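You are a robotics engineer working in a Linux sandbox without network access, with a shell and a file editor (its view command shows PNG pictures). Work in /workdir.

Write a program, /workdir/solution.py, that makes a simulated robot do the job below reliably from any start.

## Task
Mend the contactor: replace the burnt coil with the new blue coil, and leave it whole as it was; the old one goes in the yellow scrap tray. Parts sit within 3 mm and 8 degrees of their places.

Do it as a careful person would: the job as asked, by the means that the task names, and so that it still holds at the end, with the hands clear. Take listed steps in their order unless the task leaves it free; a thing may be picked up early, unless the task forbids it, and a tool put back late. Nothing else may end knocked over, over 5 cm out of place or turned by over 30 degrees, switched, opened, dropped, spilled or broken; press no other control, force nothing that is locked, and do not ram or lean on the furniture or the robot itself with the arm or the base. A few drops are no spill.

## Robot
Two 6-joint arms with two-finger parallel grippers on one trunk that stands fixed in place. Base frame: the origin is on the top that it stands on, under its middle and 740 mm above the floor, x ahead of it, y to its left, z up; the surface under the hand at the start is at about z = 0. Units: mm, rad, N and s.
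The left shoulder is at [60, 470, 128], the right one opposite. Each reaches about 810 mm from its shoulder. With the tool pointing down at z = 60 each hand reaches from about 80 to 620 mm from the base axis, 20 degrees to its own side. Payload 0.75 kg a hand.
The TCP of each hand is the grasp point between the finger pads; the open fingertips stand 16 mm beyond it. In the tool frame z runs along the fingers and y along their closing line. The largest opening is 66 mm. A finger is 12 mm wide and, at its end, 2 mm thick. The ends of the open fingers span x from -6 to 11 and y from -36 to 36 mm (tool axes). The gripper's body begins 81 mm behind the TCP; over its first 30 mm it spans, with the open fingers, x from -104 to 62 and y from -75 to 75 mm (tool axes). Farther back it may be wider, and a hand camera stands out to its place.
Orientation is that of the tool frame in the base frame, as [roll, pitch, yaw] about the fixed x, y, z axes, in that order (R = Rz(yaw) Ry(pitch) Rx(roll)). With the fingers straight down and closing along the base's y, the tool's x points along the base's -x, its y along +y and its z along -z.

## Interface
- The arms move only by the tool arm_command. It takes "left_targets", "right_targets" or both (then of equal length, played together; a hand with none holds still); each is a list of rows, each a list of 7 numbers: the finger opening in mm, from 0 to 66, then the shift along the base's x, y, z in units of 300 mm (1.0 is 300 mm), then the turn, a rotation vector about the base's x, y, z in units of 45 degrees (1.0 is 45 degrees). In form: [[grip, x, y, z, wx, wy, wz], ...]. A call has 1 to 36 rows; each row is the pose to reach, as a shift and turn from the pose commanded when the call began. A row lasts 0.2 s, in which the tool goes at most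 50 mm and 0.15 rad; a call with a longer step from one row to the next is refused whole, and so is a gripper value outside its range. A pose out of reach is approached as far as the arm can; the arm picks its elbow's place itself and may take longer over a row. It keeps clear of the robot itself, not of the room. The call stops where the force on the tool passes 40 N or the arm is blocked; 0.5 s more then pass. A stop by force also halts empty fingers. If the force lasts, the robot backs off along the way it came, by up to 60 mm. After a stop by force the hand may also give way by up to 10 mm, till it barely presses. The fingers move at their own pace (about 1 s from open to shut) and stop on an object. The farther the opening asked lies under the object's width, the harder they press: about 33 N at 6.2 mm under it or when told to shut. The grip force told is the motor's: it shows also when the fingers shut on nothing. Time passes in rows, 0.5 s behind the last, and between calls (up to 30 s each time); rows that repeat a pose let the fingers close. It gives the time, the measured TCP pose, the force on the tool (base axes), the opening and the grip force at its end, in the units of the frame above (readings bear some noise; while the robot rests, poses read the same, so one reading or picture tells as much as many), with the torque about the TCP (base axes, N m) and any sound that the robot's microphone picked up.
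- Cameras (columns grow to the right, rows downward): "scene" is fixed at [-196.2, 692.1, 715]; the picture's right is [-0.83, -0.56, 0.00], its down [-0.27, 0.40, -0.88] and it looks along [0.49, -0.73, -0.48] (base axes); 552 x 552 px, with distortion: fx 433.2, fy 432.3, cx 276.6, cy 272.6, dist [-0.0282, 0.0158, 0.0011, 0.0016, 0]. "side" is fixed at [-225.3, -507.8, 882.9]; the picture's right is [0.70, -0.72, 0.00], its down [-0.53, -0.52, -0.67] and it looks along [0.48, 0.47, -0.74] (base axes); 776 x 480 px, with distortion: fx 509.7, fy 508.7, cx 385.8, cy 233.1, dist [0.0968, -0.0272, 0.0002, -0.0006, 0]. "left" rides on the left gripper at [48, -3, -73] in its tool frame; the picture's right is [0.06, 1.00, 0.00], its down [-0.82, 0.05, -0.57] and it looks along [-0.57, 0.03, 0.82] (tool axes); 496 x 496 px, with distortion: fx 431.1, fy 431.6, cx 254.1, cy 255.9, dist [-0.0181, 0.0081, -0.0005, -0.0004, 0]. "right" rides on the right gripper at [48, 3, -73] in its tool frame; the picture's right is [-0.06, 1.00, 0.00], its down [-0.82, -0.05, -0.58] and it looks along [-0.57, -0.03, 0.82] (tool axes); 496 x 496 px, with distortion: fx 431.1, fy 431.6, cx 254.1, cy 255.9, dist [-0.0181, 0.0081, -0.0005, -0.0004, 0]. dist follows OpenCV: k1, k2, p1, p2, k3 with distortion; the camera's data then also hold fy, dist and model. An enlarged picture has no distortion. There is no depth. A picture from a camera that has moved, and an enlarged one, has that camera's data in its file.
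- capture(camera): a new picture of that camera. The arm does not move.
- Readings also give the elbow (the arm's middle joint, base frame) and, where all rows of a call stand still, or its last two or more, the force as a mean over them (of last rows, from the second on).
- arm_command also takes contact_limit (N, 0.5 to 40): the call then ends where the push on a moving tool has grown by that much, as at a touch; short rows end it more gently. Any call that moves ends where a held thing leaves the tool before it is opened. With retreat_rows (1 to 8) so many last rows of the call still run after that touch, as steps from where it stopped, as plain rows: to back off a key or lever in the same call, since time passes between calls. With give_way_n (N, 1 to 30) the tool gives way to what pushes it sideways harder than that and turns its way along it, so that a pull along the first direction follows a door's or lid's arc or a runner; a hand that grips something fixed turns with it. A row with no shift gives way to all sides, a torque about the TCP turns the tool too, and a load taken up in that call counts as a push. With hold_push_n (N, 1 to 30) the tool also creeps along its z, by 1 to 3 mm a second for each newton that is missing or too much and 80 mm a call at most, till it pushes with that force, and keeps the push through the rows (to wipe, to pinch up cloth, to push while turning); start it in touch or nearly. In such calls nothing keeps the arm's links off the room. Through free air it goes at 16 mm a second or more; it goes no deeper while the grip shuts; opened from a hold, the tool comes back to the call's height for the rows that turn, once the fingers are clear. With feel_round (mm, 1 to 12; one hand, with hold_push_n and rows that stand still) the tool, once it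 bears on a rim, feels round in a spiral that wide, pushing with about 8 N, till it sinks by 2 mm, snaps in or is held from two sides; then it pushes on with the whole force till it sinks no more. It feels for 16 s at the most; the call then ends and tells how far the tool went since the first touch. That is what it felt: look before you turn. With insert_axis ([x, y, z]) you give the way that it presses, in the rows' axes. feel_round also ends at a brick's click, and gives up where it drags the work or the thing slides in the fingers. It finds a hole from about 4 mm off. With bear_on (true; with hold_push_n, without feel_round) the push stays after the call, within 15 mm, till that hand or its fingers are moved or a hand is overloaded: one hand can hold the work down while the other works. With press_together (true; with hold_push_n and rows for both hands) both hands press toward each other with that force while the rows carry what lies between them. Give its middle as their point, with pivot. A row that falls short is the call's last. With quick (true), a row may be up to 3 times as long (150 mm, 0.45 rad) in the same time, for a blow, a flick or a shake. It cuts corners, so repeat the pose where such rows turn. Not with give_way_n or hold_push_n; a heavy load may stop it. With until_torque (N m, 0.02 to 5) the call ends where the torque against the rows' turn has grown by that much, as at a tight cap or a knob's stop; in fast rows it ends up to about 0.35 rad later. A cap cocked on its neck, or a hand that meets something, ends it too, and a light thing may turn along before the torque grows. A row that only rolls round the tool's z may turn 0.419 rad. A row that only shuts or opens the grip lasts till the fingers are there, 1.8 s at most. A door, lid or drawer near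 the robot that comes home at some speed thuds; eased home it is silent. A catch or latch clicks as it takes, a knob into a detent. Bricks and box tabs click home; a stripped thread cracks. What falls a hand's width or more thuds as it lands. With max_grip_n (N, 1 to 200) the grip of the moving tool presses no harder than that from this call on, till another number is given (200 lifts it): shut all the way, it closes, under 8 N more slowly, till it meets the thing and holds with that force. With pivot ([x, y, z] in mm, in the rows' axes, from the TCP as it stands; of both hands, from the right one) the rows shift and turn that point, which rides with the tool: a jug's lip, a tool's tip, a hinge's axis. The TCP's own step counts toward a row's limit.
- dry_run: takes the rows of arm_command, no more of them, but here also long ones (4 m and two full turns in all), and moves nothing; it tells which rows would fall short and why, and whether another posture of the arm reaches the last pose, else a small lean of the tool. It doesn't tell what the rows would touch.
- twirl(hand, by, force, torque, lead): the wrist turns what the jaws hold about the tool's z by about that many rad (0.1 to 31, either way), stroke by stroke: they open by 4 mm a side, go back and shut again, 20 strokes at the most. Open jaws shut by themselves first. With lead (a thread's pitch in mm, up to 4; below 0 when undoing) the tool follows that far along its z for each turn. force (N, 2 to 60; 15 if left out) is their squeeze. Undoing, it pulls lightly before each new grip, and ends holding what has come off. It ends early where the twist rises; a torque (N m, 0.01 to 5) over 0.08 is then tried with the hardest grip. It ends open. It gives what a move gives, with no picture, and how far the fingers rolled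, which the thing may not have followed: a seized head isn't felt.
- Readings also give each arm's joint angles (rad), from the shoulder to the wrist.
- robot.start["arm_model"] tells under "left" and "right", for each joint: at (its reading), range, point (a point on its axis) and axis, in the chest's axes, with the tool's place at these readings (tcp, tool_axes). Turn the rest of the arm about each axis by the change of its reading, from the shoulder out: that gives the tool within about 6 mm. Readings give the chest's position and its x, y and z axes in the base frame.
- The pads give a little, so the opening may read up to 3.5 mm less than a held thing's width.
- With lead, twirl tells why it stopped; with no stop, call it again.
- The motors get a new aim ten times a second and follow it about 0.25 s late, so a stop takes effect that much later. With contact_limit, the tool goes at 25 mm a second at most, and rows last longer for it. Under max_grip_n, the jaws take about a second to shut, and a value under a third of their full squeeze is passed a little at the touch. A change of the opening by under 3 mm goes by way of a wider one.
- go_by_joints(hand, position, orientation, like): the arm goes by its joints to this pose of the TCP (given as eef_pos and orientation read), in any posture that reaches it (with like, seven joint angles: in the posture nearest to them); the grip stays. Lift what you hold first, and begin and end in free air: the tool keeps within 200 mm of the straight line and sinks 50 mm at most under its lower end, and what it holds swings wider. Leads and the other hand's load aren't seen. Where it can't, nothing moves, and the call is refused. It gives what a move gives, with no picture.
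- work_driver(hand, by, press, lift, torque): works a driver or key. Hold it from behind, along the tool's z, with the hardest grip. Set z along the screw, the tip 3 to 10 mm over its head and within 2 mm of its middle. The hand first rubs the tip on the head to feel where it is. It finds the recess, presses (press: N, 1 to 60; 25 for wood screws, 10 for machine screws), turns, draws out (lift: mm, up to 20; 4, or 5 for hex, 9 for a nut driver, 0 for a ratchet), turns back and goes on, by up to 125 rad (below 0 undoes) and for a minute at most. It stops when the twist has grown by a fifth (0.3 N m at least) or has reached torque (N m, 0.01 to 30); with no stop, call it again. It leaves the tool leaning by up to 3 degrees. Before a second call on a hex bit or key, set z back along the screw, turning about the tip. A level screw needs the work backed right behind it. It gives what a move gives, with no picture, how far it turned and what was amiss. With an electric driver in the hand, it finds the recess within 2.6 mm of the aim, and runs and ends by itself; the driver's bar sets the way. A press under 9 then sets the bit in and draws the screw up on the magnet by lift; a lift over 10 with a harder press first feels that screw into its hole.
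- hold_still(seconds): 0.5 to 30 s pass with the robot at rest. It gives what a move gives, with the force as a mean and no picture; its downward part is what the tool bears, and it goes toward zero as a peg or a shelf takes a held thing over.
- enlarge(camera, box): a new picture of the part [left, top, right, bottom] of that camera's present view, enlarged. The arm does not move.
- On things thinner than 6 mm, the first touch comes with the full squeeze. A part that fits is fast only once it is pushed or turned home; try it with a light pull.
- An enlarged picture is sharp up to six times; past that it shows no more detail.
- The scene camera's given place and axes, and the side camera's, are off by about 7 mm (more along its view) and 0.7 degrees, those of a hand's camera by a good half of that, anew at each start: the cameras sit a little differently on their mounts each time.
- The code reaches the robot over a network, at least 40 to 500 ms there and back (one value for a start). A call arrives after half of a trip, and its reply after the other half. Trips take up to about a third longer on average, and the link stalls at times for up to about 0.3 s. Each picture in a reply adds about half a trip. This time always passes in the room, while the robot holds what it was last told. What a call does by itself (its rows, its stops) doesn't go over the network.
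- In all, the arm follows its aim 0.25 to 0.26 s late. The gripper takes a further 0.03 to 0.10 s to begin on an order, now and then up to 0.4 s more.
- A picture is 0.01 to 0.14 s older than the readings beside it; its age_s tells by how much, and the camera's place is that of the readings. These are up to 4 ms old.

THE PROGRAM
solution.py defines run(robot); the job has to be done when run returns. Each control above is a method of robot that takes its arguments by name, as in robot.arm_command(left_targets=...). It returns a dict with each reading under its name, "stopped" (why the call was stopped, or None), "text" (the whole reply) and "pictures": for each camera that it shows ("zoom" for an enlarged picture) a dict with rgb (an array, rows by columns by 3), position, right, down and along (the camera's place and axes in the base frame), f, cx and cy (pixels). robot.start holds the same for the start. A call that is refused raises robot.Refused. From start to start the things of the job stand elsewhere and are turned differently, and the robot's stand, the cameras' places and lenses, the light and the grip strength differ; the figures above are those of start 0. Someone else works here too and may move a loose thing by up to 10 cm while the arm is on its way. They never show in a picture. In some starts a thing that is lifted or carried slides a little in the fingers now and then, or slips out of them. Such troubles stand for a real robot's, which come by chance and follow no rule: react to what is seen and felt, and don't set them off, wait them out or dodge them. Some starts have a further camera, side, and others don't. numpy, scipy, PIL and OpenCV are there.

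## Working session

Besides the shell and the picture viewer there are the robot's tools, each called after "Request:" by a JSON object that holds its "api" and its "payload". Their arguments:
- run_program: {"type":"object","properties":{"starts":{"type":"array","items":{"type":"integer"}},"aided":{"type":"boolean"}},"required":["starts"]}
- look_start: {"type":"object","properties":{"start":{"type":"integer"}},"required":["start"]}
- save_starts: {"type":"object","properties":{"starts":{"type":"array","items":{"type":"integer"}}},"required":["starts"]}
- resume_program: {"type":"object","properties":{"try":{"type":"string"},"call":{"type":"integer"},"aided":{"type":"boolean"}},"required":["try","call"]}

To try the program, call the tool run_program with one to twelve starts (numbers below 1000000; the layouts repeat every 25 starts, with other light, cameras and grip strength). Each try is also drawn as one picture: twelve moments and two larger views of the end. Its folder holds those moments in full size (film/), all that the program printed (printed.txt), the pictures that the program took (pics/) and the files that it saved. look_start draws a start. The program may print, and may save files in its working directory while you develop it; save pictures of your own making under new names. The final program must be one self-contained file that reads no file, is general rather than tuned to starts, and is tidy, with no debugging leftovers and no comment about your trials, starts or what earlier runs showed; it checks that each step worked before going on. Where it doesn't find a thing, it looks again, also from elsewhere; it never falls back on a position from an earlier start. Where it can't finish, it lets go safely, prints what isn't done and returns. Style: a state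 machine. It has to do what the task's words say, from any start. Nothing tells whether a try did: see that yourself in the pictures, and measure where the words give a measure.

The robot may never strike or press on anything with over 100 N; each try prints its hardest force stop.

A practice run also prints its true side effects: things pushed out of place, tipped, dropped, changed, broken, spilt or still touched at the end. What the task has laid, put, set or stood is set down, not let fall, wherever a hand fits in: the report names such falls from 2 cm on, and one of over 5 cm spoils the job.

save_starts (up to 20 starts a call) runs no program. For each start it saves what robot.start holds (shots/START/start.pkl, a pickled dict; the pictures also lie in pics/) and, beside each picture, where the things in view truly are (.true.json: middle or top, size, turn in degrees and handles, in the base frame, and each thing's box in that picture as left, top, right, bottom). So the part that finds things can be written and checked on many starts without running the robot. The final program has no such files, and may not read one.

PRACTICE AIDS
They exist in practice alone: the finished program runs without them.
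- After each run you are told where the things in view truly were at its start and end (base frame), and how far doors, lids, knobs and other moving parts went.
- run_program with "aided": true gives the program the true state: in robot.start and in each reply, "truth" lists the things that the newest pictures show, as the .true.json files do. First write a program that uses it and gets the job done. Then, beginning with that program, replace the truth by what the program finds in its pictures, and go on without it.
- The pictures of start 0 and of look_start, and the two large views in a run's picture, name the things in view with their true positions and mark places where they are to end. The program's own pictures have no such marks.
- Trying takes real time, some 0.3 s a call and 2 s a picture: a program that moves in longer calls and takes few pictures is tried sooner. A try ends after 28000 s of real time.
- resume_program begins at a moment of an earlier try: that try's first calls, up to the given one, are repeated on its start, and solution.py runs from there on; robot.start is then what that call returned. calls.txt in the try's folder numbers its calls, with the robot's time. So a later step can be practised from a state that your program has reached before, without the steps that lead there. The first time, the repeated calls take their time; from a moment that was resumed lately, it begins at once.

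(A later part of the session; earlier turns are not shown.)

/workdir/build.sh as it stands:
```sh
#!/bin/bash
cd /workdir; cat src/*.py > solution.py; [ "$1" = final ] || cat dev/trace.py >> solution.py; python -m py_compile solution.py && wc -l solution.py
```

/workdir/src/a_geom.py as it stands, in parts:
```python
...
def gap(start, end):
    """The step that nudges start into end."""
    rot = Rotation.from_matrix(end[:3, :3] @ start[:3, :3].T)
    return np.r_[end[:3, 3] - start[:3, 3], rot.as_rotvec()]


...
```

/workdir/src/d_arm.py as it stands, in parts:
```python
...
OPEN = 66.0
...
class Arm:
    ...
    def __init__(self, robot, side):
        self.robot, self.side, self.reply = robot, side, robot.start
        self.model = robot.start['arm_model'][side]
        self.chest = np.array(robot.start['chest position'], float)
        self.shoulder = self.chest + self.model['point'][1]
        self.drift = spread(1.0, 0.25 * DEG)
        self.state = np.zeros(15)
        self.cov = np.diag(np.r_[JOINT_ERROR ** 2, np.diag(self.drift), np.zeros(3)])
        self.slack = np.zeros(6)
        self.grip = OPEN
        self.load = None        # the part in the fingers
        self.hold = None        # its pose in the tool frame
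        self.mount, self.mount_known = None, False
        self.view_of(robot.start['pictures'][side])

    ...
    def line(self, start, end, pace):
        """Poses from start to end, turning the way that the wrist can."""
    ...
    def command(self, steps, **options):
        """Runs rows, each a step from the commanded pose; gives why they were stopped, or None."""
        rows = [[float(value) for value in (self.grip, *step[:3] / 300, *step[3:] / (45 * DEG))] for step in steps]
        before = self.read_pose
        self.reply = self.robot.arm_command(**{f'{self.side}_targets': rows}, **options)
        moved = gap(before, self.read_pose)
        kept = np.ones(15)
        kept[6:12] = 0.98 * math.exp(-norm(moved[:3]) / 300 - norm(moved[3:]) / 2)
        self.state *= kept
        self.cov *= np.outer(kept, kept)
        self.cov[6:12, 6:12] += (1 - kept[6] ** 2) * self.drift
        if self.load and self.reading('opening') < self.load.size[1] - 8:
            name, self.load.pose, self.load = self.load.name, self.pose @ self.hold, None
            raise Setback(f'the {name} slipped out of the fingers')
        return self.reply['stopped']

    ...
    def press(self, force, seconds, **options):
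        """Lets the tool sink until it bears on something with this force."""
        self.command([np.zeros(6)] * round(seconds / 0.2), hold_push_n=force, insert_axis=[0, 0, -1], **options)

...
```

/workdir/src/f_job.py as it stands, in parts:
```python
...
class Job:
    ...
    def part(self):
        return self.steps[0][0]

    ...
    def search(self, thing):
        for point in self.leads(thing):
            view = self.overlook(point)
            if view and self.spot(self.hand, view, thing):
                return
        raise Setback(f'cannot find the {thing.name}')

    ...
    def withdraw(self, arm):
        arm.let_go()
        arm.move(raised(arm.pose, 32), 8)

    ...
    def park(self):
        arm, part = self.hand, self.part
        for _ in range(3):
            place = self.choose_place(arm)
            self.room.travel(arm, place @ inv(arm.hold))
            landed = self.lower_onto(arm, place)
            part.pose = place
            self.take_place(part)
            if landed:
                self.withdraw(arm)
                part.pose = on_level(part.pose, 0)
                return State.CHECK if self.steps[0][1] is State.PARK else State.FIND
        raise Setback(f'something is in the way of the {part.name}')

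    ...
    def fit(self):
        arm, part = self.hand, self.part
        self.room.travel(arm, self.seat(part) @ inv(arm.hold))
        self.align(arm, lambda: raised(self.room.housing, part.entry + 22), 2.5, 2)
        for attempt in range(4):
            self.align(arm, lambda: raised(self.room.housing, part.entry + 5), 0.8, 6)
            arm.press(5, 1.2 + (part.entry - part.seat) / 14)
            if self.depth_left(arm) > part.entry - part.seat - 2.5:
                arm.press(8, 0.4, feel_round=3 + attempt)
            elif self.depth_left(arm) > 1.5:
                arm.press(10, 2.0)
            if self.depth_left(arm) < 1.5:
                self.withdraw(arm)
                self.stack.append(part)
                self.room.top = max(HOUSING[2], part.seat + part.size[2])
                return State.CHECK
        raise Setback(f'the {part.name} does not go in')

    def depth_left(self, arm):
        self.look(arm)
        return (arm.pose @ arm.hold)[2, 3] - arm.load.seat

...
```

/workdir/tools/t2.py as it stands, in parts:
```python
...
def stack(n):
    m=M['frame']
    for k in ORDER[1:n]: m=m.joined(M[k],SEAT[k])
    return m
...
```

```bash
cd /workdir; wc -l src/*.py; wc runs/009_start0/trace.txt; head -42 runs/009_start0/trace.txt | cut -c1-150; echo ...; awk '/== FIT new/,/== FIND ret/' runs/009_start0/trace.txt | cut -c1-250; tail -3 runs/009_start0/trace.txt
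```

```text
   87 src/a_geom.py
  176 src/b_shapes.py
  273 src/c_vision.py
  212 src/d_arm.py
  133 src/e_room.py
  455 src/f_job.py
 1336 total
  383  5049 28031 runs/009_start0/trace.txt
   0.0    v0 fingers 1.00/169 (300.8 466.1 324.8 y179.6 t0.7) d 4.0 0.2 m1
   0.0    v1 fingers 1.00/202 (306.2 -470.6 312.2 y180.0 t0.6) d 10.0 0.1 m6
   0.0 == SURVEY arc cover
   3.1  l #1 follow n5 g66 (308.4 398.7 232.1 y-179.8 t0.8) o65.9 F [0.8 0.9 2. ]   
   6.4  r #2 follow n13 g66 (207.0 -140.7 236.5 y-120.2 t0.6) o66.1 F [-2.  -3.6 -0.8]   
   6.4       TRUE new blue coil [359.0, -128.0, 13.0] 43.0 0
   6.4       TRUE white coil retainer [250.0, -70.0, 51.0] -90.0 0
   6.4       TRUE grey arc cover [250.0, -70.0, 90.0] -90.0 0
   6.4       TRUE burnt coil [250.0, -70.0, 33.0] -90.0 0
   6.4       TRUE yellow scrap tray [130.0, -291.0, 15.0] -55.0 0
   6.4    v2 whole 0.95/756 (240.3 -67.8 1.8 y-89.2 t1.5) d 2.8 1.7 m1
  10.7  r #4 follow n6 g66 (252.2 -179.1 181.8 y-88.5 t1.4) o66.1 F [3.  3.8 1.5]   
  10.7       TRUE red armature [250.0, -70.0, 72.0] -90.0 0
  10.7    v3 housing 0.90/218 (247.8 -73.0 0.4 y-88.7 t0.0) d 1.1 0.0 m0
  14.7  r #6 follow n14 g66 (210.4 -71.2 229.4 y180.0 t1.4) o66.1 F [-2.1 -4.8 -1.4]   
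  14.7    v4 housing 0.98/266 (249.0 -72.1 -0.4 y-89.6 t0.2) d 0.9 0.2 m1
  17.7  r #8 follow n8 g66 (124.9 -268.0 216.7 y179.6 t0.8) o66.1 F [1.9 2.1 1. ]   
  18.6  r #9 follow n1 g66 (123.2 -270.8 209.7 y179.7 t0.6) o66.1 F [ 0.1 -0.6  2.2]   
  18.6    v5 housing 0.95/24 (248.4 -72.7 -0.1 y-89.9 t0.1) d 1.6 0.1 m0
  18.6    v5 tray 1.00/99 (129.4 -296.2 -6.4 y125.2 t0.2) d 7.4 5.2 m11
  18.6    v5 new 0.73/76 (351.8 -132.6 3.8 y44.2 t0.2) d 16.0 5.8 m8
  22.3  r #11 follow n7 g66 (313.8 -261.2 206.5 y150.3 t1.0) o66.1 F [-3.2 -1.6 -1.6]   
  26.1  r #13 follow n14 g66 (91.8 -97.1 209.9 y-120.4 t1.1) o66.1 F [ 0.2 -3.1 -1.4]   
  26.1    v7 housing 0.90/280 (250.6 -72.7 0.1 y-90.0 t0.1) d 1.0 0.1 m0
  26.1 == FIND arc cover
  28.9  r #15 follow n7 g66 (248.2 -100.9 158.2 y-89.7 t2.1) o66.1 F [-2.5 -4.1 -1.3]   
  29.9  r #16 follow n1 g66 (250.7 -98.7 162.2 y-90.0 t0.6) o66.1 F [ 1.2  2.9 -0.5]   
  29.9    v8 housing 0.89/118 (249.4 -74.6 -0.4 y-90.1 t0.2) d 1.6 0.2 m1
  29.9    v8 cover 0.95/342 (250.1 -73.4 77.5 y-90.4 t0.2) d 0.5 0.2 m0
  29.9 == GRASP arc cover
  32.5  r #18 follow n3 g66 (250.9 -71.7 135.7 y-90.5 t1.0) o66.1 F [-1.4 -3.3 -0.1]   
  33.3  r #19 follow n1 g66 (251.0 -69.9 129.9 y-90.5 t0.2) o66.1 F [-1.9 -3.9 -0.8]   
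  33.3    v9 housing 1.00/25 (249.9 -73.6 -0.1 y-90.3 t0.0) d 0.3 0.0 m0
  33.3    v9 cover 0.96/274 (250.1 -72.9 78.3 y-90.3 t0.1) d 0.8 0.1 m0
  36.2  r #21 follow n6 g66 (248.9 -70.0 100.5 y-90.1 t0.2) o66.1 F [0.8 0.5 2. ] cont=20  
  36.2    v10 cover 0.92/271 (249.8 -73.1 78.5 y-90.3 t0.1) d 0.7 0.1 m0
  38.2  r #23 set_fi n2 g0 (250.0 -70.4 99.8 y-89.8 t0.2) o53.0 F [ 0.  -2.1  1.3]   
  38.2 == LIFT arc cover
  39.6  r #24 follow n4 g0 (248.5 -70.4 108.4 y-89.9 t0.6) o53.0 F [ 0.7 -0.2 -4.1]   heard: pop
  39.6       TRUE grey arc cover [249.0, -70.0, 99.0] -90.0 1
  39.6    v11 cover 0.90/249 (248.3 -73.7 86.8 y-90.4 t0.9) d 0.4 0.6 m0
  39.6 == PARK arc cover
...
 195.9 == FIT new coil
 198.3  r #132 follow n6 g0 (363.9 -128.3 114.0 y-137.7 t0.8) o43.3 F [ 0.4  0.4 -3.8]   
 200.5  r #133 follow n8 g0 (249.5 -68.2 132.5 y-90.0 t2.1) o43.3 F [ 1.5  4.6 -2.1]   
 201.7  r #134 follow n3 g0 (249.9 -71.5 112.3 y-89.9 t0.5) o43.3 F [1.  0.4 0.4]   
 201.7       TRUE new blue coil [250.0, -72.0, 97.0] 90.0 1
 201.7    v47 new 0.92/138 (250.0 -74.4 83.4 y-90.0 t0.6) d 0.5 0.2 m0
 201.7    v47 housing 0.93/132 (250.0 -73.3 0.7 y-90.2 t0.1) d 0.8 0.1 m1
 203.8  r #136 follow n3 g0 (248.8 -69.9 88.3 y-89.8 t1.1) o43.3 F [-0.8  0.1  0.2]   
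 203.8       TRUE new blue coil [249.0, -70.0, 74.0] 90.0 1
 203.8    v48 new 0.80/137 (248.5 -73.0 59.9 y-89.8 t0.5) d 0.5 0.5 m0
 203.8    v48 housing 0.91/208 (249.6 -73.1 0.1 y-90.2 t0.0) d 0.2 0.0 m0
 205.5  r #138 follow n1 g0 (250.6 -70.5 87.4 y-90.0 t1.0) o43.3 F [-1.4 -3.1 -1.4]   
 205.5       TRUE new blue coil [251.0, -71.0, 73.0] 90.0 1
 205.5    v49 new 0.77/137 (250.3 -73.6 59.0 y-89.9 t0.6) d 0.1 0.3 m0
 205.5    v49 housing 0.90/223 (249.6 -73.1 0.0 y-90.1 t0.0) d 0.2 0.1 m0
 210.4  r #140 press n18 g0 (251.4 -68.3 81.8 y-90.1 t0.6) o43.3 F [-1.5 -2.2 -1.2] hold=5  
 210.4       TRUE new blue coil [251.0, -68.0, 67.0] 90.0 1
 210.4    v50 new 0.85/137 (251.0 -71.3 53.5 y-90.0 t0.8) d 0.2 0.3 m0
 210.4    v50 housing 0.89/201 (250.0 -73.4 -0.2 y-90.2 t0.0) d 0.4 0.0 m1
 219.7  r #142 press n2 g0 (250.2 -69.5 48.0 y-89.9 t0.8) o43.3 F [ 0.4 -0.4  0. ] hold=8 feel=3 stopped in row 2 (right hand): it sank and bears again, or is held from two sides; the commanded pose is now the measured one the right tool went since t
 219.7       TRUE new blue coil [251.0, -70.0, 33.0] 90.0 0
 219.7    v51 new 0.67/137 (249.8 -72.9 20.4 y-89.6 t0.8) d 0.8 0.2 m0
 219.7    v51 housing 0.86/214 (249.6 -73.3 0.2 y-90.2 t0.0) d 0.3 0.0 m0
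 221.7  r #144 set_fi n2 g66 (250.3 -69.4 47.9 y-89.8 t0.8) o66.3 F [ 0.3 -0.5  0. ]   
 223.3  r #145 follow n5 g66 (250.1 -69.4 76.4 y-90.0 t1.0) o66.3 F [ 0.9  1.3 -2.3]   
 223.3 == CHECK new coil
 224.7  r #146 follow n4 g66 (251.2 -67.1 117.1 y-90.1 t1.0) o66.3 F [ 1.2  1.  -3. ]   
 225.9  r #147 follow n3 g66 (250.0 -108.3 121.0 y-89.7 t0.3) o66.3 F [2.7 4.4 0.8]   
 225.9    v52 housing 0.90/515 (250.0 -73.2 0.2 y-90.2 t0.1) d 0.3 0.1 m0
 225.9    v52 new 0.78/126 (250.4 -73.4 20.2 y-89.7 t0.0) d 0.7 0.4 m0
 225.9 == FIND retainer
 337.4  r #234 follow n1 g66 (309.4 -400.1 231.3 y180.0 t0.6) o66.2 F [2.5 1.4 1.5]   
 337.4 offsets [ 0.3  0.   0.3 -1.5 -0.2  1.2] [0. 0. 0. 0. 0. 0.]
 337.4 cpu 76 pictures 86
```

```bash
cd /workdir && grep -n -i "heard" runs/009_start0/trace.txt | cut -c1-330; awk '/== FIT retainer/,/== CHECK/' runs/009_start0/trace.txt | grep -v TRUE| cut -c1-350;  awk '/== FIT arm/,/== CHECK/' runs/009_start0/trace.txt | grep -v TRUE| cut -c1-350; awk '/== FIT arc/,0' runs/009_start0/trace.txt | cut -c1-350; grep press runs/009_start0/trace.txt | head -5 | cut -c1-200
```

```text
39:  39.6  r #24 follow n4 g0 (248.5 -70.4 108.4 y-89.9 t0.6) o53.0 F [ 0.7 -0.2 -4.1]   heard: pop
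368: 323.9  r #224 press n9 g0 (250.0 -70.6 103.4 y-90.2 t1.4) o53.3 F [ 0.1  0.  10.9] hold=5  heard: snap
 239.2 == FIT retainer
 241.0  r #159 follow n3 g0 (300.1 -366.6 73.5 y-90.5 t0.2) o34.7 F [ 0.3 -0.1 -2.8]   
 244.7  r #160 follow n15 g0 (253.5 -71.1 116.8 y-90.4 t1.4) o34.7 F [-0.9 -3.5 -0.8]   
 245.9  r #161 follow n3 g0 (249.2 -69.3 96.3 y-89.8 t0.3) o34.7 F [1.2 1.  1.5]   
 245.9    v57 retainer 0.80/121 (249.1 -72.1 78.1 y-89.6 t0.4) d 0.1 0.4 m0
 245.9    v57 housing 0.94/223 (250.1 -73.0 0.5 y-90.1 t0.0) d 0.7 0.0 m0
 247.7  r #163 follow n2 g0 (250.2 -70.6 77.9 y-90.2 t0.3) o34.7 F [-0.2 -0.1  1.6]   
 247.7    v58 retainer 0.85/120 (250.0 -73.5 59.8 y-90.3 t0.3) d 0.2 0.5 m0
 247.7    v58 housing 0.90/255 (249.5 -73.0 0.3 y-90.1 t0.0) d 0.4 0.0 m1
 250.9  r #165 press n9 g0 (250.3 -70.6 63.5 y-90.5 t0.5) o34.7 F [-0.5 -1.8 12.4] hold=5  
 250.9    v59 retainer 0.90/121 (250.3 -73.6 45.6 y-90.5 t0.2) d 0.3 0.2 m0
 250.9    v59 housing 0.87/256 (249.7 -73.4 -0.1 y-90.2 t0.1) d 0.2 0.1 m1
 250.9    v60 retainer 0.90/121 (250.3 -73.5 45.7 y-90.4 t0.3) d 0.0 0.0 m0
 250.9    v60 housing 0.89/256 (249.7 -73.3 0.0 y-90.2 t0.0) d 0.1 0.0 m0
 250.9    v61 retainer 0.90/121 (250.3 -73.5 45.7 y-90.4 t0.3) d 0.0 0.0 m0
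 250.9    v61 housing 0.89/256 (249.7 -73.2 0.0 y-90.2 t0.0) d 0.1 0.0 m0
 255.4  r #169 set_fi n2 g66 (250.2 -70.4 63.7 y-90.3 t0.4) o65.9 F [ 0.1 -1.5 -0.9]   
 256.9  r #170 follow n4 g66 (250.5 -70.9 86.2 y-90.4 t1.0) o65.9 F [-0.3  1.5 -2.4]   
 256.9 == CHECK retainer
 272.1 == FIT armature
 274.1  r #184 follow n4 g0 (134.0 72.1 75.7 y-90.2 t1.2) o31.3 F [-0.2  1.2 -4.1]   
 276.7  r #185 follow n10 g0 (250.7 -68.1 131.5 y-89.9 t0.7) o31.3 F [ 2.2  5.6 -1. ]   
 277.5  r #186 follow n1 g0 (249.8 -70.6 123.4 y-89.8 t0.1) o31.3 F [ 3.4  6.  -1.6]   
 278.3  r #187 follow n1 g0 (248.8 -69.9 119.5 y-90.4 t0.4) o31.3 F [-1.1 -0.8  0.2]   
 278.3    v67 armature 0.75/214 (248.8 -72.9 98.7 y-90.5 t0.6) d 0.1 0.2 m0
 278.3    v67 housing 1.00/70 (250.2 -73.3 -0.1 y-90.1 t0.1) d 0.5 0.1 m0
 280.1  r #189 follow n2 g0 (248.3 -69.8 104.1 y-89.8 t0.1) o31.3 F [0.2 0.4 0.1]   
 280.1    v68 armature 0.80/214 (248.5 -73.1 83.7 y-89.7 t0.2) d 0.4 0.3 m0
 280.1    v68 housing 1.00/81 (249.2 -73.0 0.1 y-90.1 t0.0) d 0.5 0.1 m1
 281.8  r #191 follow n1 g0 (249.3 -69.8 100.7 y-89.9 t0.2) o31.3 F [0.5 0.7 0.1]   
 281.8    v69 armature 0.78/214 (249.4 -73.2 80.2 y-89.9 t0.3) d 0.0 0.2 m0
 281.8    v69 housing 1.00/83 (249.7 -73.1 -0.0 y-90.1 t0.0) d 0.1 0.0 m0
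 285.8  r #193 press n12 g0 (249.5 -70.4 81.2 y-90.1 t0.4) o31.3 F [-1.8 -2.   0.9] hold=5  
 285.8    v70 armature 0.84/213 (249.6 -73.7 60.8 y-90.2 t0.4) d 0.1 0.1 m0
 285.8    v70 housing 1.00/138 (249.7 -73.2 0.2 y-90.2 t0.1) d 0.2 0.1 m0
 285.8    v71 armature 0.81/213 (249.6 -73.5 60.7 y-90.1 t0.4) d 0.0 0.0 m0
 285.8    v71 housing 1.00/140 (249.8 -73.1 0.1 y-90.2 t0.0) d 0.1 0.0 m0
 285.8    v72 armature 0.81/213 (249.6 -73.6 60.6 y-90.1 t0.3) d 0.0 0.0 m0
 285.8    v72 housing 1.00/140 (249.8 -73.1 0.0 y-90.2 t0.0) d 0.1 0.0 m0
 290.2  r #197 set_fi n2 g66 (249.5 -70.5 80.9 y-90.2 t0.2) o66.0 F [-0.4  0.2  0.9]   
 291.6  r #198 follow n4 g66 (250.0 -69.0 109.2 y-90.2 t0.6) o66.0 F [ 0.5  1.1 -3.6]   
 291.6 == CHECK armature
 308.7 == FIT arc cover
 310.4  r #213 follow n3 g0 (300.9 -261.5 75.3 y-135.0 t0.5) o53.3 F [-0.1  0.3 -3.9]   
 313.3  r #214 follow n11 g0 (256.1 -69.7 126.4 y-90.2 t1.4) o53.3 F [-1.8 -4.1 -2.8]   
 314.1  r #215 follow n1 g0 (250.0 -68.6 116.8 y-90.3 t0.5) o53.3 F [-0.2  0.4  0.1]   
 315.1  r #216 follow n2 g0 (249.3 -70.9 122.6 y-90.4 t0.7) o53.3 F [ 0.9  1.3 -4. ]   
 315.1       TRUE grey arc cover [249.0, -71.0, 109.0] -90.0 1
 315.1    v78 cover 0.87/251 (249.1 -74.1 97.3 y-90.5 t1.3) d 4.0 0.5 m7
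 316.9  r #218 follow n1 g0 (249.9 -69.5 132.2 y-89.8 t0.5) o53.3 F [ 0.2  2.2 -2.5]   
 316.9       TRUE grey arc cover [250.0, -69.0, 119.0] -90.0 0
 316.9    v79 cover 0.87/251 (250.0 -72.2 106.8 y-90.0 t0.2) d 0.1 0.1 m0
 318.9  r #220 follow n2 g0 (248.7 -70.5 120.1 y-89.6 t1.1) o53.3 F [0.1 1.7 0.6]   
 318.9       TRUE grey arc cover [249.0, -70.0, 107.0] -90.0 1
 318.9    v80 cover 0.91/251 (248.8 -72.9 94.7 y-89.8 t0.5) d 0.0 0.0 m0
 320.5  r #222 follow n1 g0 (250.4 -70.7 117.5 y-90.2 t1.1) o53.3 F [0.1 1.3 1.1]   
 320.5       TRUE grey arc cover [250.0, -70.0, 104.0] -90.0 1
 320.5    v81 cover 0.90/251 (250.4 -73.1 92.1 y-90.4 t0.5) d 0.0 0.0 m0
 323.9  r #224 press n9 g0 (250.0 -70.6 103.4 y-90.2 t1.4) o53.3 F [ 0.1  0.  10.9] hold=5  heard: snap
 323.9       TRUE grey arc cover [250.0, -70.0, 90.0] -90.0 0
 323.9    v82 cover 0.91/251 (250.0 -73.2 78.0 y-90.4 t0.1) d 0.2 0.8 m0
 323.9    v83 cover 0.93/251 (249.9 -73.2 78.0 y-90.4 t0.2) d 0.0 0.1 m0
 323.9    v84 cover 0.92/251 (249.9 -73.2 78.0 y-90.4 t0.2) d 0.0 0.0 m0
 328.5  r #228 set_fi n2 g66 (250.0 -70.6 103.5 y-90.2 t1.5) o66.2 F [ 0.2 -0.1 -0.2]   
 329.9  r #229 follow n4 g66 (251.6 -70.9 126.1 y-90.2 t0.8) o66.2 F [ 0.4  1.6 -2.3]   
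 329.9 == CHECK arc cover
 330.8  r #230 follow n1 g66 (251.5 -70.7 133.4 y-90.2 t0.8) o66.2 F [ 0.8  1.8 -1.9]   
 332.0  r #231 follow n3 g66 (249.6 -105.6 169.6 y-90.4 t0.5) o66.2 F [ 2.5  5.  -0.2]   
 332.0    v85 housing 0.89/121 (250.2 -73.2 0.4 y-90.2 t0.0) d 0.6 0.1 m0
 332.0    v85 cover 0.93/342 (249.8 -73.0 77.7 y-90.5 t0.1) d 0.3 0.3 m0
 332.0 == FINISH 
 336.6  r #233 follow n14 g66 (310.6 -401.7 238.0 y179.8 t1.6) o66.2 F [ 3.1  0.4 -0.4]   
 337.4  r #234 follow n1 g66 (309.4 -400.1 231.3 y180.0 t0.6) o66.2 F [2.5 1.4 1.5]   
 337.4 offsets [ 0.3  0.   0.3 -1.5 -0.2  1.2] [0. 0. 0. 0. 0. 0.]
 337.4 cpu 76 pictures 86
  53.9  r #32 press n8 g0 (301.8 -262.1 21.3 y-134.5 t0.2) o53.0 F [ 0.1 -1.  10.4] hold=3  
  88.0  r #54 press n8 g0 (135.0 68.4 21.3 y-90.0 t0.5) o31.3 F [-0.8 -3.1  2.5] hold=3  
 122.7  r #77 press n8 g0 (299.5 -367.2 18.4 y-90.4 t0.6) o35.0 F [-0.3 -0.4  1.9] hold=3  
 177.8  r #117 press n8 g0 (126.8 -280.9 37.6 y-54.6 t1.4) o43.4 F [ 0.9 -0.5  0.4] hold=3  
 210.4  r #140 press n18 g0 (251.4 -68.3 81.8 y-90.1 t0.6) o43.3 F [-1.5 -2.2 -1.2] hold=5  
```

View /workdir/runs/009_start0/film.png

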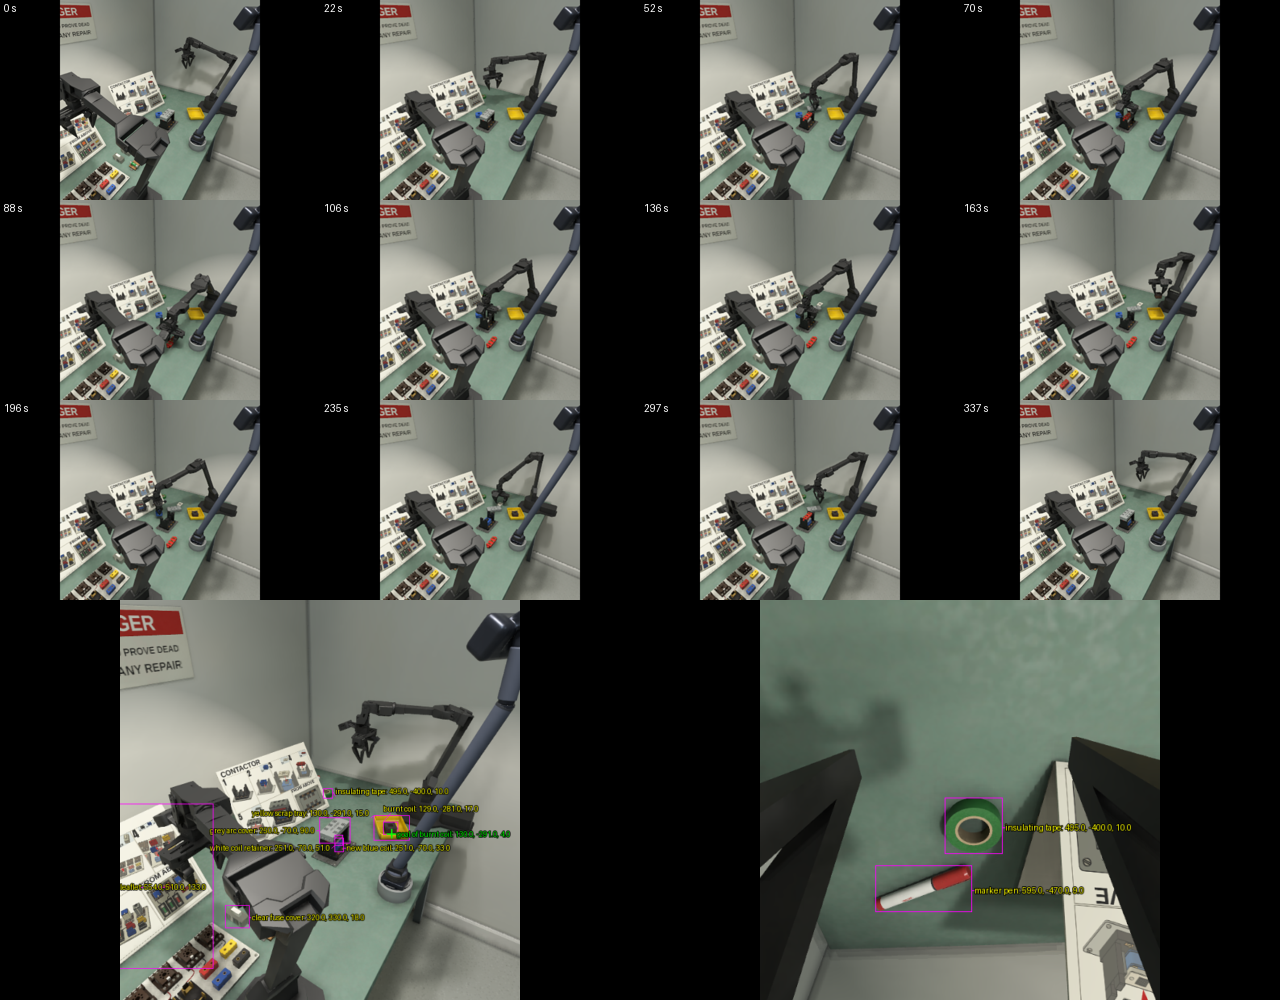

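```bash
cd /workdir && python - <<'EOF'
s=open('src/f_job.py').read()
old=s[s.index("            arm.press(5, 1.2 + (part.entry"):s.index("                self.withdraw(arm)\n                self.stack.append")]
new='''            arm.sounds = ''
            arm.press(5, 1.2 + (part.entry - part.seat) / 14)
            left = self.depth_left(arm)
            if left > part.entry - part.seat - 2.5:
                arm.press(8, 0.4, feel_round=3 + attempt)
                left = self.depth_left(arm)
            for force in (10, 18):
                if left > 1.5 or part is self.cover and 'snap' not in arm.sounds:
                    arm.press(force, 2.0)
                    left = self.depth_left(arm)
            if left < 1.5 and (part is not self.cover or 'snap' in arm.sounds):
'''
s=s.replace(old,new); open('src/f_job.py','w').write(s)
s=open('src/d_arm.py').read()
s=s.replace("        self.grip = OPEN\n","        self.grip = OPEN\n        self.sounds = ''\n",1)
s=s.replace("        moved = gap(before","        self.sounds += ''.join(line for line in self.reply['text'].splitlines() if line.startswith('heard'))\n        moved = gap(before")
open('src/d_arm.py','w').write(s)
EOF
cat > tools/rep.py <<'EOF'
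import sys,glob,re
for d in sorted(glob.glob(f'/workdir/runs/{sys.argv[1]}*'),key=lambda x:(x.split('/')[-1][:3],int(x.split('start')[1]))):
    try: L=open(d+'/trace.txt').read().split('\n')
    except Exception: print(d,'no trace'); continue
    fits=[(m[1],float(m[2]),int(m[3]),float(m[4])) for l in L if (m:=re.search(r'v\d+ (\w+) ([\d.]+)/(\d+).* m(\d+)',l))]
    low={}
    for n,s,c,m in fits:
        if c>=40 and s<0.66: low[n]=low.get(n,0)+1
    print(d.split('/')[-1],L[-1].strip(),'feel',sum('feel=' in l for l in L),'left',sum(' l #' in l for l in L),'low',low)
    st=''
    for l in L:
        if '==' in l: st=l.split('== ')[1]
        if '!!' in l or ('heard' in l and not re.search('heard: (pop|snap)$',l.strip())) or ('stopped' in l and 'feel=' not in l): print('    ',st,'|',re.sub(r'\s+',' ',l)[:230])
EOF
./build.sh
```

```text
1413 solution.py
```

Request:
{"api": "run_program", "payload": {"starts": [1,2,3,5,7,9,12,16], "aided": true}}

```text
start 1: the program ran to its end; ended at 965 s after 495 calls; force stops 0; side effects: none; picture: runs/010_start1/film.png
truly, at the start (base frame, mm): new blue coil middle [109.0, 4.0, 13.0], turned -176.0 degrees; white coil retainer middle [250.0, -70.0, 51.0], turned -90.0 degrees; red armature middle [250.0, -70.0, 72.0], turned -90.0 degrees; grey arc cover middle [250.0, -70.0, 90.0], turned -90.0 degrees; burnt coil middle [250.0, -70.0, 33.0], turned -90.0 degrees; scrap tray top [200.0, -255.0, 4.0], turned -92.0 degrees; leaflet middle [516.0, -31.0, 133.0], turned -82.0 degrees; clear fuse cover middle [320.0, 210.0, 18.0], turned -90.0 degrees; green fuse middle [220.0, 225.0, 15.0], turned -90.0 degrees; clear fuse cover middle [320.0, 270.0, 18.0], turned -90.0 degrees; yellow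 scrap tray middle [200.0, -255.0, 15.0], turned -92.0 degrees; red fuse middle [220.0, 271.0, 15.0], turned -90.0 degrees; green fuse middle [220.0, 317.0, 15.0], turned -90.0 degrees; clear fuse cover middle [320.0, 330.0, 18.0], turned -90.0 degrees; insulating tape middle [495.0, -400.0, 10.0], turned 90.0 degrees
truly, at the end (base frame, mm): new blue coil middle [109.0, 4.0, 13.0], turned -176.0 degrees; white coil retainer middle [358.0, -190.0, 5.0], turned -90.0 degrees; red armature middle [329.0, -392.0, 12.0], turned -136.0 degrees; grey arc cover middle [344.0, -293.0, 12.0], turned -136.0 degrees; burnt coil middle [115.0, 140.0, 22.0], turned -17.0 degrees; scrap tray top [200.0, -255.0, 4.0], turned -92.0 degrees; green fuse middle [220.0, 317.0, 15.0], turned -90.0 degrees; clear fuse cover middle [320.0, 270.0, 18.0], turned -90.0 degrees; red fuse middle [220.0, 271.0, 15.0], turned -90.0 degrees; clear fuse cover middle [320.0, 210.0, 18.0], turned -90.0 degrees; yellow scrap tray middle [200.0, -255.0, 15.0], turned -92.0 degrees; green fuse middle [220.0, 225.0, 15.0], turned -90.0 degrees; insulating tape middle [495.0, -400.0, 10.0], turned 90.0 degrees; leaflet middle [554.0, 510.0, 133.0], turned -90.0 degrees; marker pen middle [595.0, -470.0, 9.0], turned 115.0 degrees; leaflet middle [516.0, -31.0, 133.0], turned -82.0 degrees
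SCRAP: cannot find the scrap tray
SCRAP: cannot find the scrap tray
SCRAP: cannot set the burnt coil down in the tray
SCRAP: cannot find the scrap tray
SCRAP: cannot find the scrap tray
SCRAP: cannot find the scrap tray
SCRAP: cannot find the scrap tray
PARK: no bare place for the burnt coil
PARK: no bare place for the burnt coil
PARK: no bare place for the burnt coil
PARK: no bare place for the burnt coil
Not done: scrap the burnt coil, fit the new coil, fit the retainer, fit the armature, fit the arc cover

start 2: the program ran to its end; ended at 507 s after 340 calls; force stops 0; side effects: ct burnt was dropped, not set down; picture: runs/010_start2/film.png
truly, at the start (base frame, mm): new blue coil middle [236.0, 95.0, 13.0], turned -149.0 degrees; white coil retainer middle [250.0, -70.0, 51.0], turned -90.0 degrees; grey arc cover middle [250.0, -70.0, 90.0], turned -90.0 degrees; burnt coil middle [250.0, -70.0, 33.0], turned -90.0 degrees; scrap tray top [202.0, -289.0, 4.0], turned -69.0 degrees; leaflet middle [476.0, -80.0, 133.0], turned -94.0 degrees; insulating tape middle [495.0, -400.0, 10.0], turned 90.0 degrees; clear fuse cover middle [320.0, 210.0, 18.0], turned -90.0 degrees; marker pen middle [595.0, -470.0, 9.0], turned 115.0 degrees; clear fuse cover middle [320.0, 270.0, 18.0], turned -90.0 degrees; green fuse middle [220.0, 225.0, 15.0], turned -90.0 degrees; red fuse middle [220.0, 271.0, 15.0], turned -90.0 degrees; yellow scrap tray middle [202.0, -289.0, 15.0], turned -69.0 degrees; clear fuse cover middle [320.0, 330.0, 18.0], turned -90.0 degrees; green fuse middle [220.0, 317.0, 15.0], turned -90.0 degrees
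truly, at the end (base frame, mm): new blue coil middle [238.0, 91.0, 13.0], turned -149.0 degrees; white coil retainer middle [401.0, -479.0, 5.0], turned -90.0 degrees; red armature middle [325.0, -404.0, 12.0], turned -90.0 degrees; grey arc cover middle [146.0, 64.0, 12.0], turned -90.0 degrees; burnt coil middle [206.0, -294.0, 17.0], turned -37.0 degrees; scrap tray top [198.0, -289.0, 4.0], turned -68.0 degrees; clear fuse cover middle [320.0, 330.0, 18.0], turned -90.0 degrees; clear fuse cover middle [320.0, 270.0, 18.0], turned -90.0 degrees; green fuse middle [220.0, 317.0, 15.0], turned -90.0 degrees; red fuse middle [220.0, 271.0, 15.0], turned -90.0 degrees; yellow scrap tray middle [198.0, -289.0, 15.0], turned -68.0 degrees; insulating tape middle [495.0, -400.0, 10.0], turned 90.0 degrees; clear fuse cover middle [320.0, 210.0, 18.0], turned -90.0 degrees; green fuse middle [220.0, 225.0, 15.0], turned -90.0 degrees; leaflet middle [554.0, 510.0, 133.0], turned -90.0 degrees; marker pen middle [595.0, -470.0, 9.0], turned 115.0 degrees
SCRAP: cannot find the scrap tray
SCRAP: cannot find the scrap tray
SCRAP: the burnt coil slipped out of the fingers
SCRAP: cannot set the burnt coil down in the tray
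PARK: no bare place for the new coil
PARK: no bare place for the new coil
PARK: no bare place for the new coil
PARK: no bare place for the new coil
PARK: no bare place for the new coil
PARK: no bare place for the new coil
PARK: no bare place for the new coil
PARK: no bare place for the new coil
PARK: no bare place for the new coil
PARK: no bare place for the new coil
PARK: no bare place for the new coil
Not done: fit the new coil, fit the retainer, fit the armature, fit the arc cover

start 3: the program ran to its end; ended at 330 s after 238 calls; force stops 0; side effects: none; picture: runs/010_start3/film.png
truly, at the start (base frame, mm): new blue coil middle [120.0, -16.0, 13.0], turned 7.0 degrees; white coil retainer middle [250.0, -70.0, 51.0], turned -90.0 degrees; red armature middle [250.0, -70.0, 72.0], turned -90.0 degrees; grey arc cover middle [250.0, -70.0, 90.0], turned -90.0 degrees; burnt coil middle [250.0, -70.0, 33.0], turned -90.0 degrees; scrap tray top [163.0, -217.0, 4.0], turned -113.0 degrees; leaflet middle [554.0, 510.0, 133.0], turned -90.0 degrees; clear fuse cover middle [320.0, 330.0, 18.0], turned -90.0 degrees; insulating tape middle [495.0, -400.0, 10.0], turned 90.0 degrees; clear fuse cover middle [320.0, 270.0, 18.0], turned -90.0 degrees; green fuse middle [220.0, 317.0, 15.0], turned -90.0 degrees; yellow scrap tray middle [163.0, -217.0, 15.0], turned -113.0 degrees; red fuse middle [220.0, 271.0, 15.0], turned -90.0 degrees; clear fuse cover middle [320.0, 210.0, 18.0], turned -90.0 degrees; marker pen middle [595.0, -470.0, 9.0], turned 115.0 degrees; green fuse middle [220.0, 225.0, 15.0], turned -90.0 degrees
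truly, at the end (base frame, mm): new blue coil middle [250.0, -70.0, 33.0], turned 90.0 degrees; white coil retainer middle [250.0, -69.0, 51.0], turned -90.0 degrees; red armature middle [250.0, -69.0, 72.0], turned -90.0 degrees; grey arc cover middle [250.0, -70.0, 90.0], turned -90.0 degrees; burnt coil middle [154.0, -224.0, 17.0], turned -83.0 degrees; scrap tray top [163.0, -217.0, 4.0], turned -113.0 degrees; clear fuse cover middle [320.0, 330.0, 18.0], turned -90.0 degrees; green fuse middle [220.0, 317.0, 15.0], turned -90.0 degrees; clear fuse cover middle [320.0, 270.0, 18.0], turned -90.0 degrees; red fuse middle [220.0, 271.0, 15.0], turned -90.0 degrees; clear fuse cover middle [320.0, 210.0, 18.0], turned -90.0 degrees; insulating tape middle [495.0, -400.0, 10.0], turned 90.0 degrees; green fuse middle [220.0, 225.0, 15.0], turned -90.0 degrees; leaflet middle [554.0, 510.0, 133.0], turned -90.0 degrees; yellow scrap tray middle [163.0, -217.0, 15.0], turned -113.0 degrees; marker pen middle [595.0, -470.0, 9.0], turned 115.0 degrees
The contactor is mended and the burnt coil lies in the scrap tray.

start 5: the program ran to its end; ended at 531 s after 316 calls; force stops 0; side effects: none; picture: runs/010_start5/film.png
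truly, at the start (base frame, mm): new blue coil middle [311.0, 90.0, 13.0], turned 43.0 degrees; white coil retainer middle [250.0, -70.0, 51.0], turned -90.0 degrees; grey arc cover middle [250.0, -70.0, 90.0], turned -90.0 degrees; burnt coil middle [250.0, -70.0, 33.0], turned -90.0 degrees; scrap tray top [136.0, -283.0, 4.0], turned -114.0 degrees; leaflet middle [491.0, -106.0, 133.0], turned -89.0 degrees; clear fuse cover middle [320.0, 210.0, 18.0], turned -90.0 degrees; green fuse middle [220.0, 225.0, 15.0], turned -90.0 degrees; insulating tape middle [495.0, -400.0, 10.0], turned 90.0 degrees; clear fuse cover middle [320.0, 270.0, 18.0], turned -90.0 degrees; red fuse middle [220.0, 271.0, 15.0], turned -90.0 degrees; yellow scrap tray middle [136.0, -283.0, 15.0], turned -114.0 degrees; green fuse middle [220.0, 317.0, 15.0], turned -90.0 degrees; clear fuse cover middle [320.0, 330.0, 18.0], turned -90.0 degrees; marker pen middle [595.0, -470.0, 9.0], turned 115.0 degrees
truly, at the end (base frame, mm): new blue coil middle [314.0, 87.0, 13.0], turned 43.0 degrees; white coil retainer middle [94.0, -82.0, 5.0], turned -135.0 degrees; red armature middle [139.0, 52.0, 12.0], turned -90.0 degrees; grey arc cover middle [293.0, -291.0, 12.0], turned -90.0 degrees; burnt coil middle [145.0, -285.0, 17.0], turned 6.0 degrees; scrap tray top [136.0, -283.0, 4.0], turned -114.0 degrees; clear fuse cover middle [320.0, 330.0, 18.0], turned -90.0 degrees; green fuse middle [220.0, 317.0, 15.0], turned -90.0 degrees; clear fuse cover middle [320.0, 270.0, 18.0], turned -90.0 degrees; red fuse middle [220.0, 271.0, 15.0], turned -90.0 degrees; clear fuse cover middle [320.0, 210.0, 18.0], turned -90.0 degrees; green fuse middle [220.0, 225.0, 15.0], turned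 -90.0 degrees; insulating tape middle [495.0, -400.0, 10.0], turned 90.0 degrees; yellow scrap tray middle [136.0, -283.0, 15.0], turned -114.0 degrees; leaflet middle [554.0, 510.0, 133.0], turned -90.0 degrees; leaflet middle [491.0, -106.0, 133.0], turned -89.0 degrees
SCRAP: cannot find the scrap tray
SCRAP: cannot find the scrap tray
SCRAP: cannot find the scrap tray
PARK: no bare place for the new coil
PARK: no bare place for the new coil
PARK: no bare place for the new coil
PARK: no bare place for the new coil
PARK: no bare place for the new coil
PARK: no bare place for the new coil
PARK: no bare place for the new coil
PARK: no bare place for the new coil
PARK: no bare place for the new coil
PARK: no bare place for the new coil
PARK: no bare place for the new coil
Not done: fit the new coil, fit the retainer, fit the armature, fit the arc cover

start 7: the program ran to its end; ended at 469 s after 218 calls; force stops 0; side effects: none; picture: runs/010_start7/film.png
truly, at the start (base frame, mm): new blue coil middle [223.0, 127.0, 13.0], turned -9.0 degrees; white coil retainer middle [250.0, -20.0, 51.0], turned -90.0 degrees; grey arc cover middle [250.0, -20.0, 90.0], turned -90.0 degrees; burnt coil middle [250.0, -20.0, 33.0], turned -90.0 degrees; scrap tray top [126.0, -187.0, 4.0], turned -89.0 degrees; clear fuse cover middle [320.0, 260.0, 18.0], turned -90.0 degrees; leaflet middle [561.0, -37.0, 133.0], turned -101.0 degrees; green fuse middle [220.0, 275.0, 15.0], turned -90.0 degrees; clear fuse cover middle [320.0, 320.0, 18.0], turned -90.0 degrees; yellow scrap tray middle [126.0, -187.0, 15.0], turned -89.0 degrees; red fuse middle [220.0, 321.0, 15.0], turned -90.0 degrees; clear fuse cover middle [320.0, 380.0, 18.0], turned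 -90.0 degrees; green fuse middle [220.0, 367.0, 15.0], turned -90.0 degrees; insulating tape middle [495.0, -350.0, 10.0], turned 90.0 degrees
truly, at the end (base frame, mm): new blue coil middle [223.0, 127.0, 13.0], turned -9.0 degrees; white coil retainer middle [250.0, -20.0, 51.0], turned -90.0 degrees; grey arc cover middle [250.0, -20.0, 91.0], turned -90.0 degrees; burnt coil middle [250.0, -20.0, 33.0], turned -90.0 degrees; scrap tray top [126.0, -187.0, 4.0], turned -89.0 degrees; clear fuse cover middle [320.0, 380.0, 18.0], turned -90.0 degrees; clear fuse cover middle [320.0, 320.0, 18.0], turned -90.0 degrees; green fuse middle [220.0, 367.0, 15.0], turned -90.0 degrees; red fuse middle [220.0, 321.0, 15.0], turned -90.0 degrees; clear fuse cover middle [320.0, 260.0, 18.0], turned -90.0 degrees; green fuse middle [220.0, 275.0, 15.0], turned -90.0 degrees; insulating tape middle [495.0, -350.0, 10.0], turned 90.0 degrees; leaflet middle [572.0, 556.0, 133.0], turned -85.0 degrees; marker pen middle [595.0, -420.0, 9.0], turned 115.0 degrees; yellow scrap tray middle [126.0, -187.0, 15.0], turned -89.0 degrees
PARK: the arc cover slipped out of the fingers
FIND: cannot find the arc cover
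FIND: cannot find the arc cover
FIND: no hand can reach the arc cover
FIND: no hand can reach the arc cover
FIND: no hand can reach the arc cover
FIND: no hand can reach the arc cover
FIND: no hand can reach the arc cover
FIND: no hand can reach the arc cover
FIND: no hand can reach the arc cover
FIND: no hand can reach the arc cover
Not done: park the arc cover, park the armature, park the retainer, scrap the burnt coil, fit the new coil, fit the retainer, fit the armature, fit the arc cover

start 9: the program ran to its end; ended at 782 s after 488 calls; force stops 2, the hardest at 40 N; side effects: ct burnt was dropped, not set down; picture: runs/010_start9/film.png
truly, at the start (base frame, mm): new blue coil middle [62.0, 114.0, 13.0], turned -61.0 degrees; white coil retainer middle [250.0, -70.0, 51.0], turned -90.0 degrees; red armature middle [250.0, -70.0, 72.0], turned -90.0 degrees; grey arc cover middle [250.0, -70.0, 90.0], turned -90.0 degrees; burnt coil middle [250.0, -70.0, 33.0], turned -90.0 degrees; scrap tray top [189.0, -265.0, 4.0], turned -95.0 degrees; leaflet middle [554.0, 510.0, 133.0], turned -90.0 degrees; clear fuse cover middle [320.0, 330.0, 18.0], turned -90.0 degrees; insulating tape middle [495.0, -400.0, 10.0], turned 90.0 degrees; yellow scrap tray middle [189.0, -265.0, 15.0], turned -95.0 degrees; clear fuse cover middle [320.0, 270.0, 18.0], turned -90.0 degrees; green fuse middle [220.0, 317.0, 15.0], turned -90.0 degrees; red fuse middle [220.0, 271.0, 15.0], turned -90.0 degrees; clear fuse cover middle [320.0, 210.0, 18.0], turned -90.0 degrees; marker pen middle [595.0, -470.0, 9.0], turned 115.0 degrees; green fuse middle [220.0, 225.0, 15.0], turned -90.0 degrees
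truly, at the end (base frame, mm): new blue coil middle [62.0, 114.0, 13.0], turned -61.0 degrees; white coil retainer middle [400.0, -427.0, 5.0], turned -135.0 degrees; red armature middle [140.0, 52.0, 12.0], turned -134.0 degrees; grey arc cover middle [325.0, -322.0, 12.0], turned -90.0 degrees; burnt coil middle [324.0, -99.0, 25.0], turned -27.0 degrees; scrap tray top [189.0, -265.0, 4.0], turned -95.0 degrees; clear fuse cover middle [320.0, 330.0, 18.0], turned -90.0 degrees; green fuse middle [220.0, 317.0, 15.0], turned -90.0 degrees; clear fuse cover middle [320.0, 270.0, 18.0], turned -90.0 degrees; red fuse middle [220.0, 271.0, 15.0], turned -90.0 degrees; insulating tape middle [495.0, -400.0, 10.0], turned 90.0 degrees; clear fuse cover middle [320.0, 210.0, 18.0], turned -90.0 degrees; yellow scrap tray middle [189.0, -265.0, 15.0], turned -95.0 degrees; green fuse middle [220.0, 225.0, 15.0], turned -90.0 degrees; leaflet middle [554.0, 510.0, 133.0], turned -90.0 degrees; marker pen middle [595.0, -470.0, 9.0], turned 115.0 degrees
PARK: cannot make out the retainer in the fingers
SCRAP: cannot find the scrap tray
SCRAP: cannot find the scrap tray
SCRAP: cannot find the scrap tray
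PARK: the burnt coil slipped out of the fingers
GRASP: the right arm was stopped: stopped in row 5 (right hand): the force on the tool passed its limit at 40 N (the readings are from after the stop); the commanded pose is now the measured one
GRASP: the burnt coil is no longer under the hand
FIND: cannot get a close look at the burnt coil
FIND: cannot get a close look at the burnt coil
GRASP: the right arm was stopped: stopped in row 5 (right hand): the force on the tool passed its limit at 40 N (the readings are from after the stop); the commanded pose is now the measured one
FIND: no hand can reach the burnt coil
FIND: no hand can reach the burnt coil
Not done: scrap the burnt coil, fit the new coil, fit the retainer, fit the armature, fit the arc cover

start 12: the program ran to its end; ended at 704 s after 398 calls; force stops 0; side effects: fitting tape was pushed out of place; ct burnt was dropped, not set down; picture: runs/010_start12/film.png
truly, at the start (base frame, mm): new blue coil middle [358.0, -85.0, 13.0], turned 78.0 degrees; white coil retainer middle [250.0, -20.0, 51.0], turned -90.0 degrees; red armature middle [250.0, -20.0, 72.0], turned -90.0 degrees; grey arc cover middle [250.0, -20.0, 90.0], turned -90.0 degrees; burnt coil middle [250.0, -20.0, 33.0], turned -90.0 degrees; scrap tray top [204.0, -217.0, 4.0], turned -90.0 degrees; insulating tape middle [495.0, -350.0, 10.0], turned 90.0 degrees; leaflet middle [523.0, -55.0, 133.0], turned -84.0 degrees; yellow scrap tray middle [204.0, -217.0, 15.0], turned -90.0 degrees; clear fuse cover middle [320.0, 260.0, 18.0], turned -90.0 degrees; green fuse middle [220.0, 275.0, 15.0], turned -90.0 degrees; marker pen middle [595.0, -420.0, 9.0], turned 115.0 degrees; clear fuse cover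 middle [320.0, 320.0, 18.0], turned -90.0 degrees; red fuse middle [220.0, 321.0, 15.0], turned -90.0 degrees; green fuse middle [220.0, 367.0, 15.0], turned -90.0 degrees; clear fuse cover middle [320.0, 380.0, 18.0], turned -90.0 degrees
truly, at the end (base frame, mm): new blue coil middle [358.0, -85.0, 13.0], turned 78.0 degrees; white coil retainer middle [103.0, 83.0, 5.0], turned -90.0 degrees; red armature middle [348.0, -380.0, 12.0], turned -90.0 degrees; grey arc cover middle [331.0, -244.0, 12.0], turned -90.0 degrees; burnt coil middle [497.0, -353.0, 22.0], turned -116.0 degrees; scrap tray top [208.0, -220.0, 4.0], turned -88.0 degrees; clear fuse cover middle [320.0, 380.0, 18.0], turned -90.0 degrees; clear fuse cover middle [320.0, 320.0, 18.0], turned -90.0 degrees; green fuse middle [220.0, 367.0, 15.0], turned -90.0 degrees; red fuse middle [220.0, 321.0, 15.0], turned -90.0 degrees; clear fuse cover middle [320.0, 260.0, 18.0], turned -90.0 degrees; green fuse middle [220.0, 275.0, 15.0], turned -90.0 degrees; yellow scrap tray middle [208.0, -220.0, 15.0], turned -88.0 degrees; leaflet middle [554.0, 560.0, 133.0], turned -90.0 degrees; insulating tape middle [550.0, -324.0, 10.0], turned 30.0 degrees; marker pen middle [595.0, -420.0, 9.0], turned 115.0 degrees
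SCRAP: the burnt coil slipped out of the fingers
SCRAP: the burnt coil slipped out of the fingers
FIND: cannot get a close look at the burnt coil
FIND: cannot find the burnt coil
FIND: cannot get a close look at the burnt coil
FIND: no hand can reach the burnt coil
FIND: no hand can reach the burnt coil
FIND: no hand can reach the burnt coil
FIND: no hand can reach the burnt coil
FIND: no hand can reach the burnt coil
FIND: no hand can reach the burnt coil
Not done: scrap the burnt coil, fit the new coil, fit the retainer, fit the armature, fit the arc cover

start 16: the program ran to its end; ended at 362 s after 231 calls; force stops 0; side effects: none; picture: runs/010_start16/film.png
truly, at the start (base frame, mm): new blue coil middle [148.0, -111.0, 13.0], turned 143.0 degrees; white coil retainer middle [250.0, -120.0, 51.0], turned -90.0 degrees; red armature middle [250.0, -120.0, 72.0], turned -90.0 degrees; grey arc cover middle [250.0, -120.0, 90.0], turned -90.0 degrees; burnt coil middle [250.0, -120.0, 33.0], turned -90.0 degrees; scrap tray top [145.0, -253.0, 4.0], turned -123.0 degrees; leaflet middle [554.0, 460.0, 133.0], turned -90.0 degrees; clear fuse cover middle [320.0, 280.0, 18.0], turned -90.0 degrees; green fuse middle [220.0, 267.0, 15.0], turned -90.0 degrees; clear fuse cover middle [320.0, 220.0, 18.0], turned -90.0 degrees; yellow scrap tray middle [145.0, -253.0, 15.0], turned -123.0 degrees; red fuse middle [220.0, 221.0, 15.0], turned -90.0 degrees; green fuse middle [220.0, 175.0, 15.0], turned -90.0 degrees; clear fuse cover middle [320.0, 160.0, 18.0], turned -90.0 degrees; insulating tape middle [495.0, -450.0, 10.0], turned 90.0 degrees
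truly, at the end (base frame, mm): new blue coil middle [250.0, -120.0, 33.0], turned -90.0 degrees; white coil retainer middle [250.0, -120.0, 51.0], turned -90.0 degrees; red armature middle [250.0, -118.0, 72.0], turned -90.0 degrees; grey arc cover middle [250.0, -120.0, 90.0], turned -90.0 degrees; burnt coil middle [142.0, -266.0, 17.0], turned -92.0 degrees; scrap tray top [145.0, -253.0, 4.0], turned -123.0 degrees; clear fuse cover middle [320.0, 280.0, 18.0], turned -90.0 degrees; green fuse middle [220.0, 267.0, 15.0], turned -90.0 degrees; clear fuse cover middle [320.0, 220.0, 18.0], turned -90.0 degrees; leaflet middle [554.0, 460.0, 133.0], turned -90.0 degrees; red fuse middle [220.0, 221.0, 15.0], turned -90.0 degrees; insulating tape middle [495.0, -450.0, 10.0], turned 90.0 degrees; yellow scrap tray middle [145.0, -253.0, 15.0], turned -123.0 degrees; clear fuse cover middle [320.0, 160.0, 18.0], turned -90.0 degrees; green fuse middle [220.0, 175.0, 15.0], turned -90.0 degrees; leaflet middle [543.0, -131.0, 133.0], turned -102.0 degrees
The contactor is mended and the burnt coil lies in the scrap tray.
```

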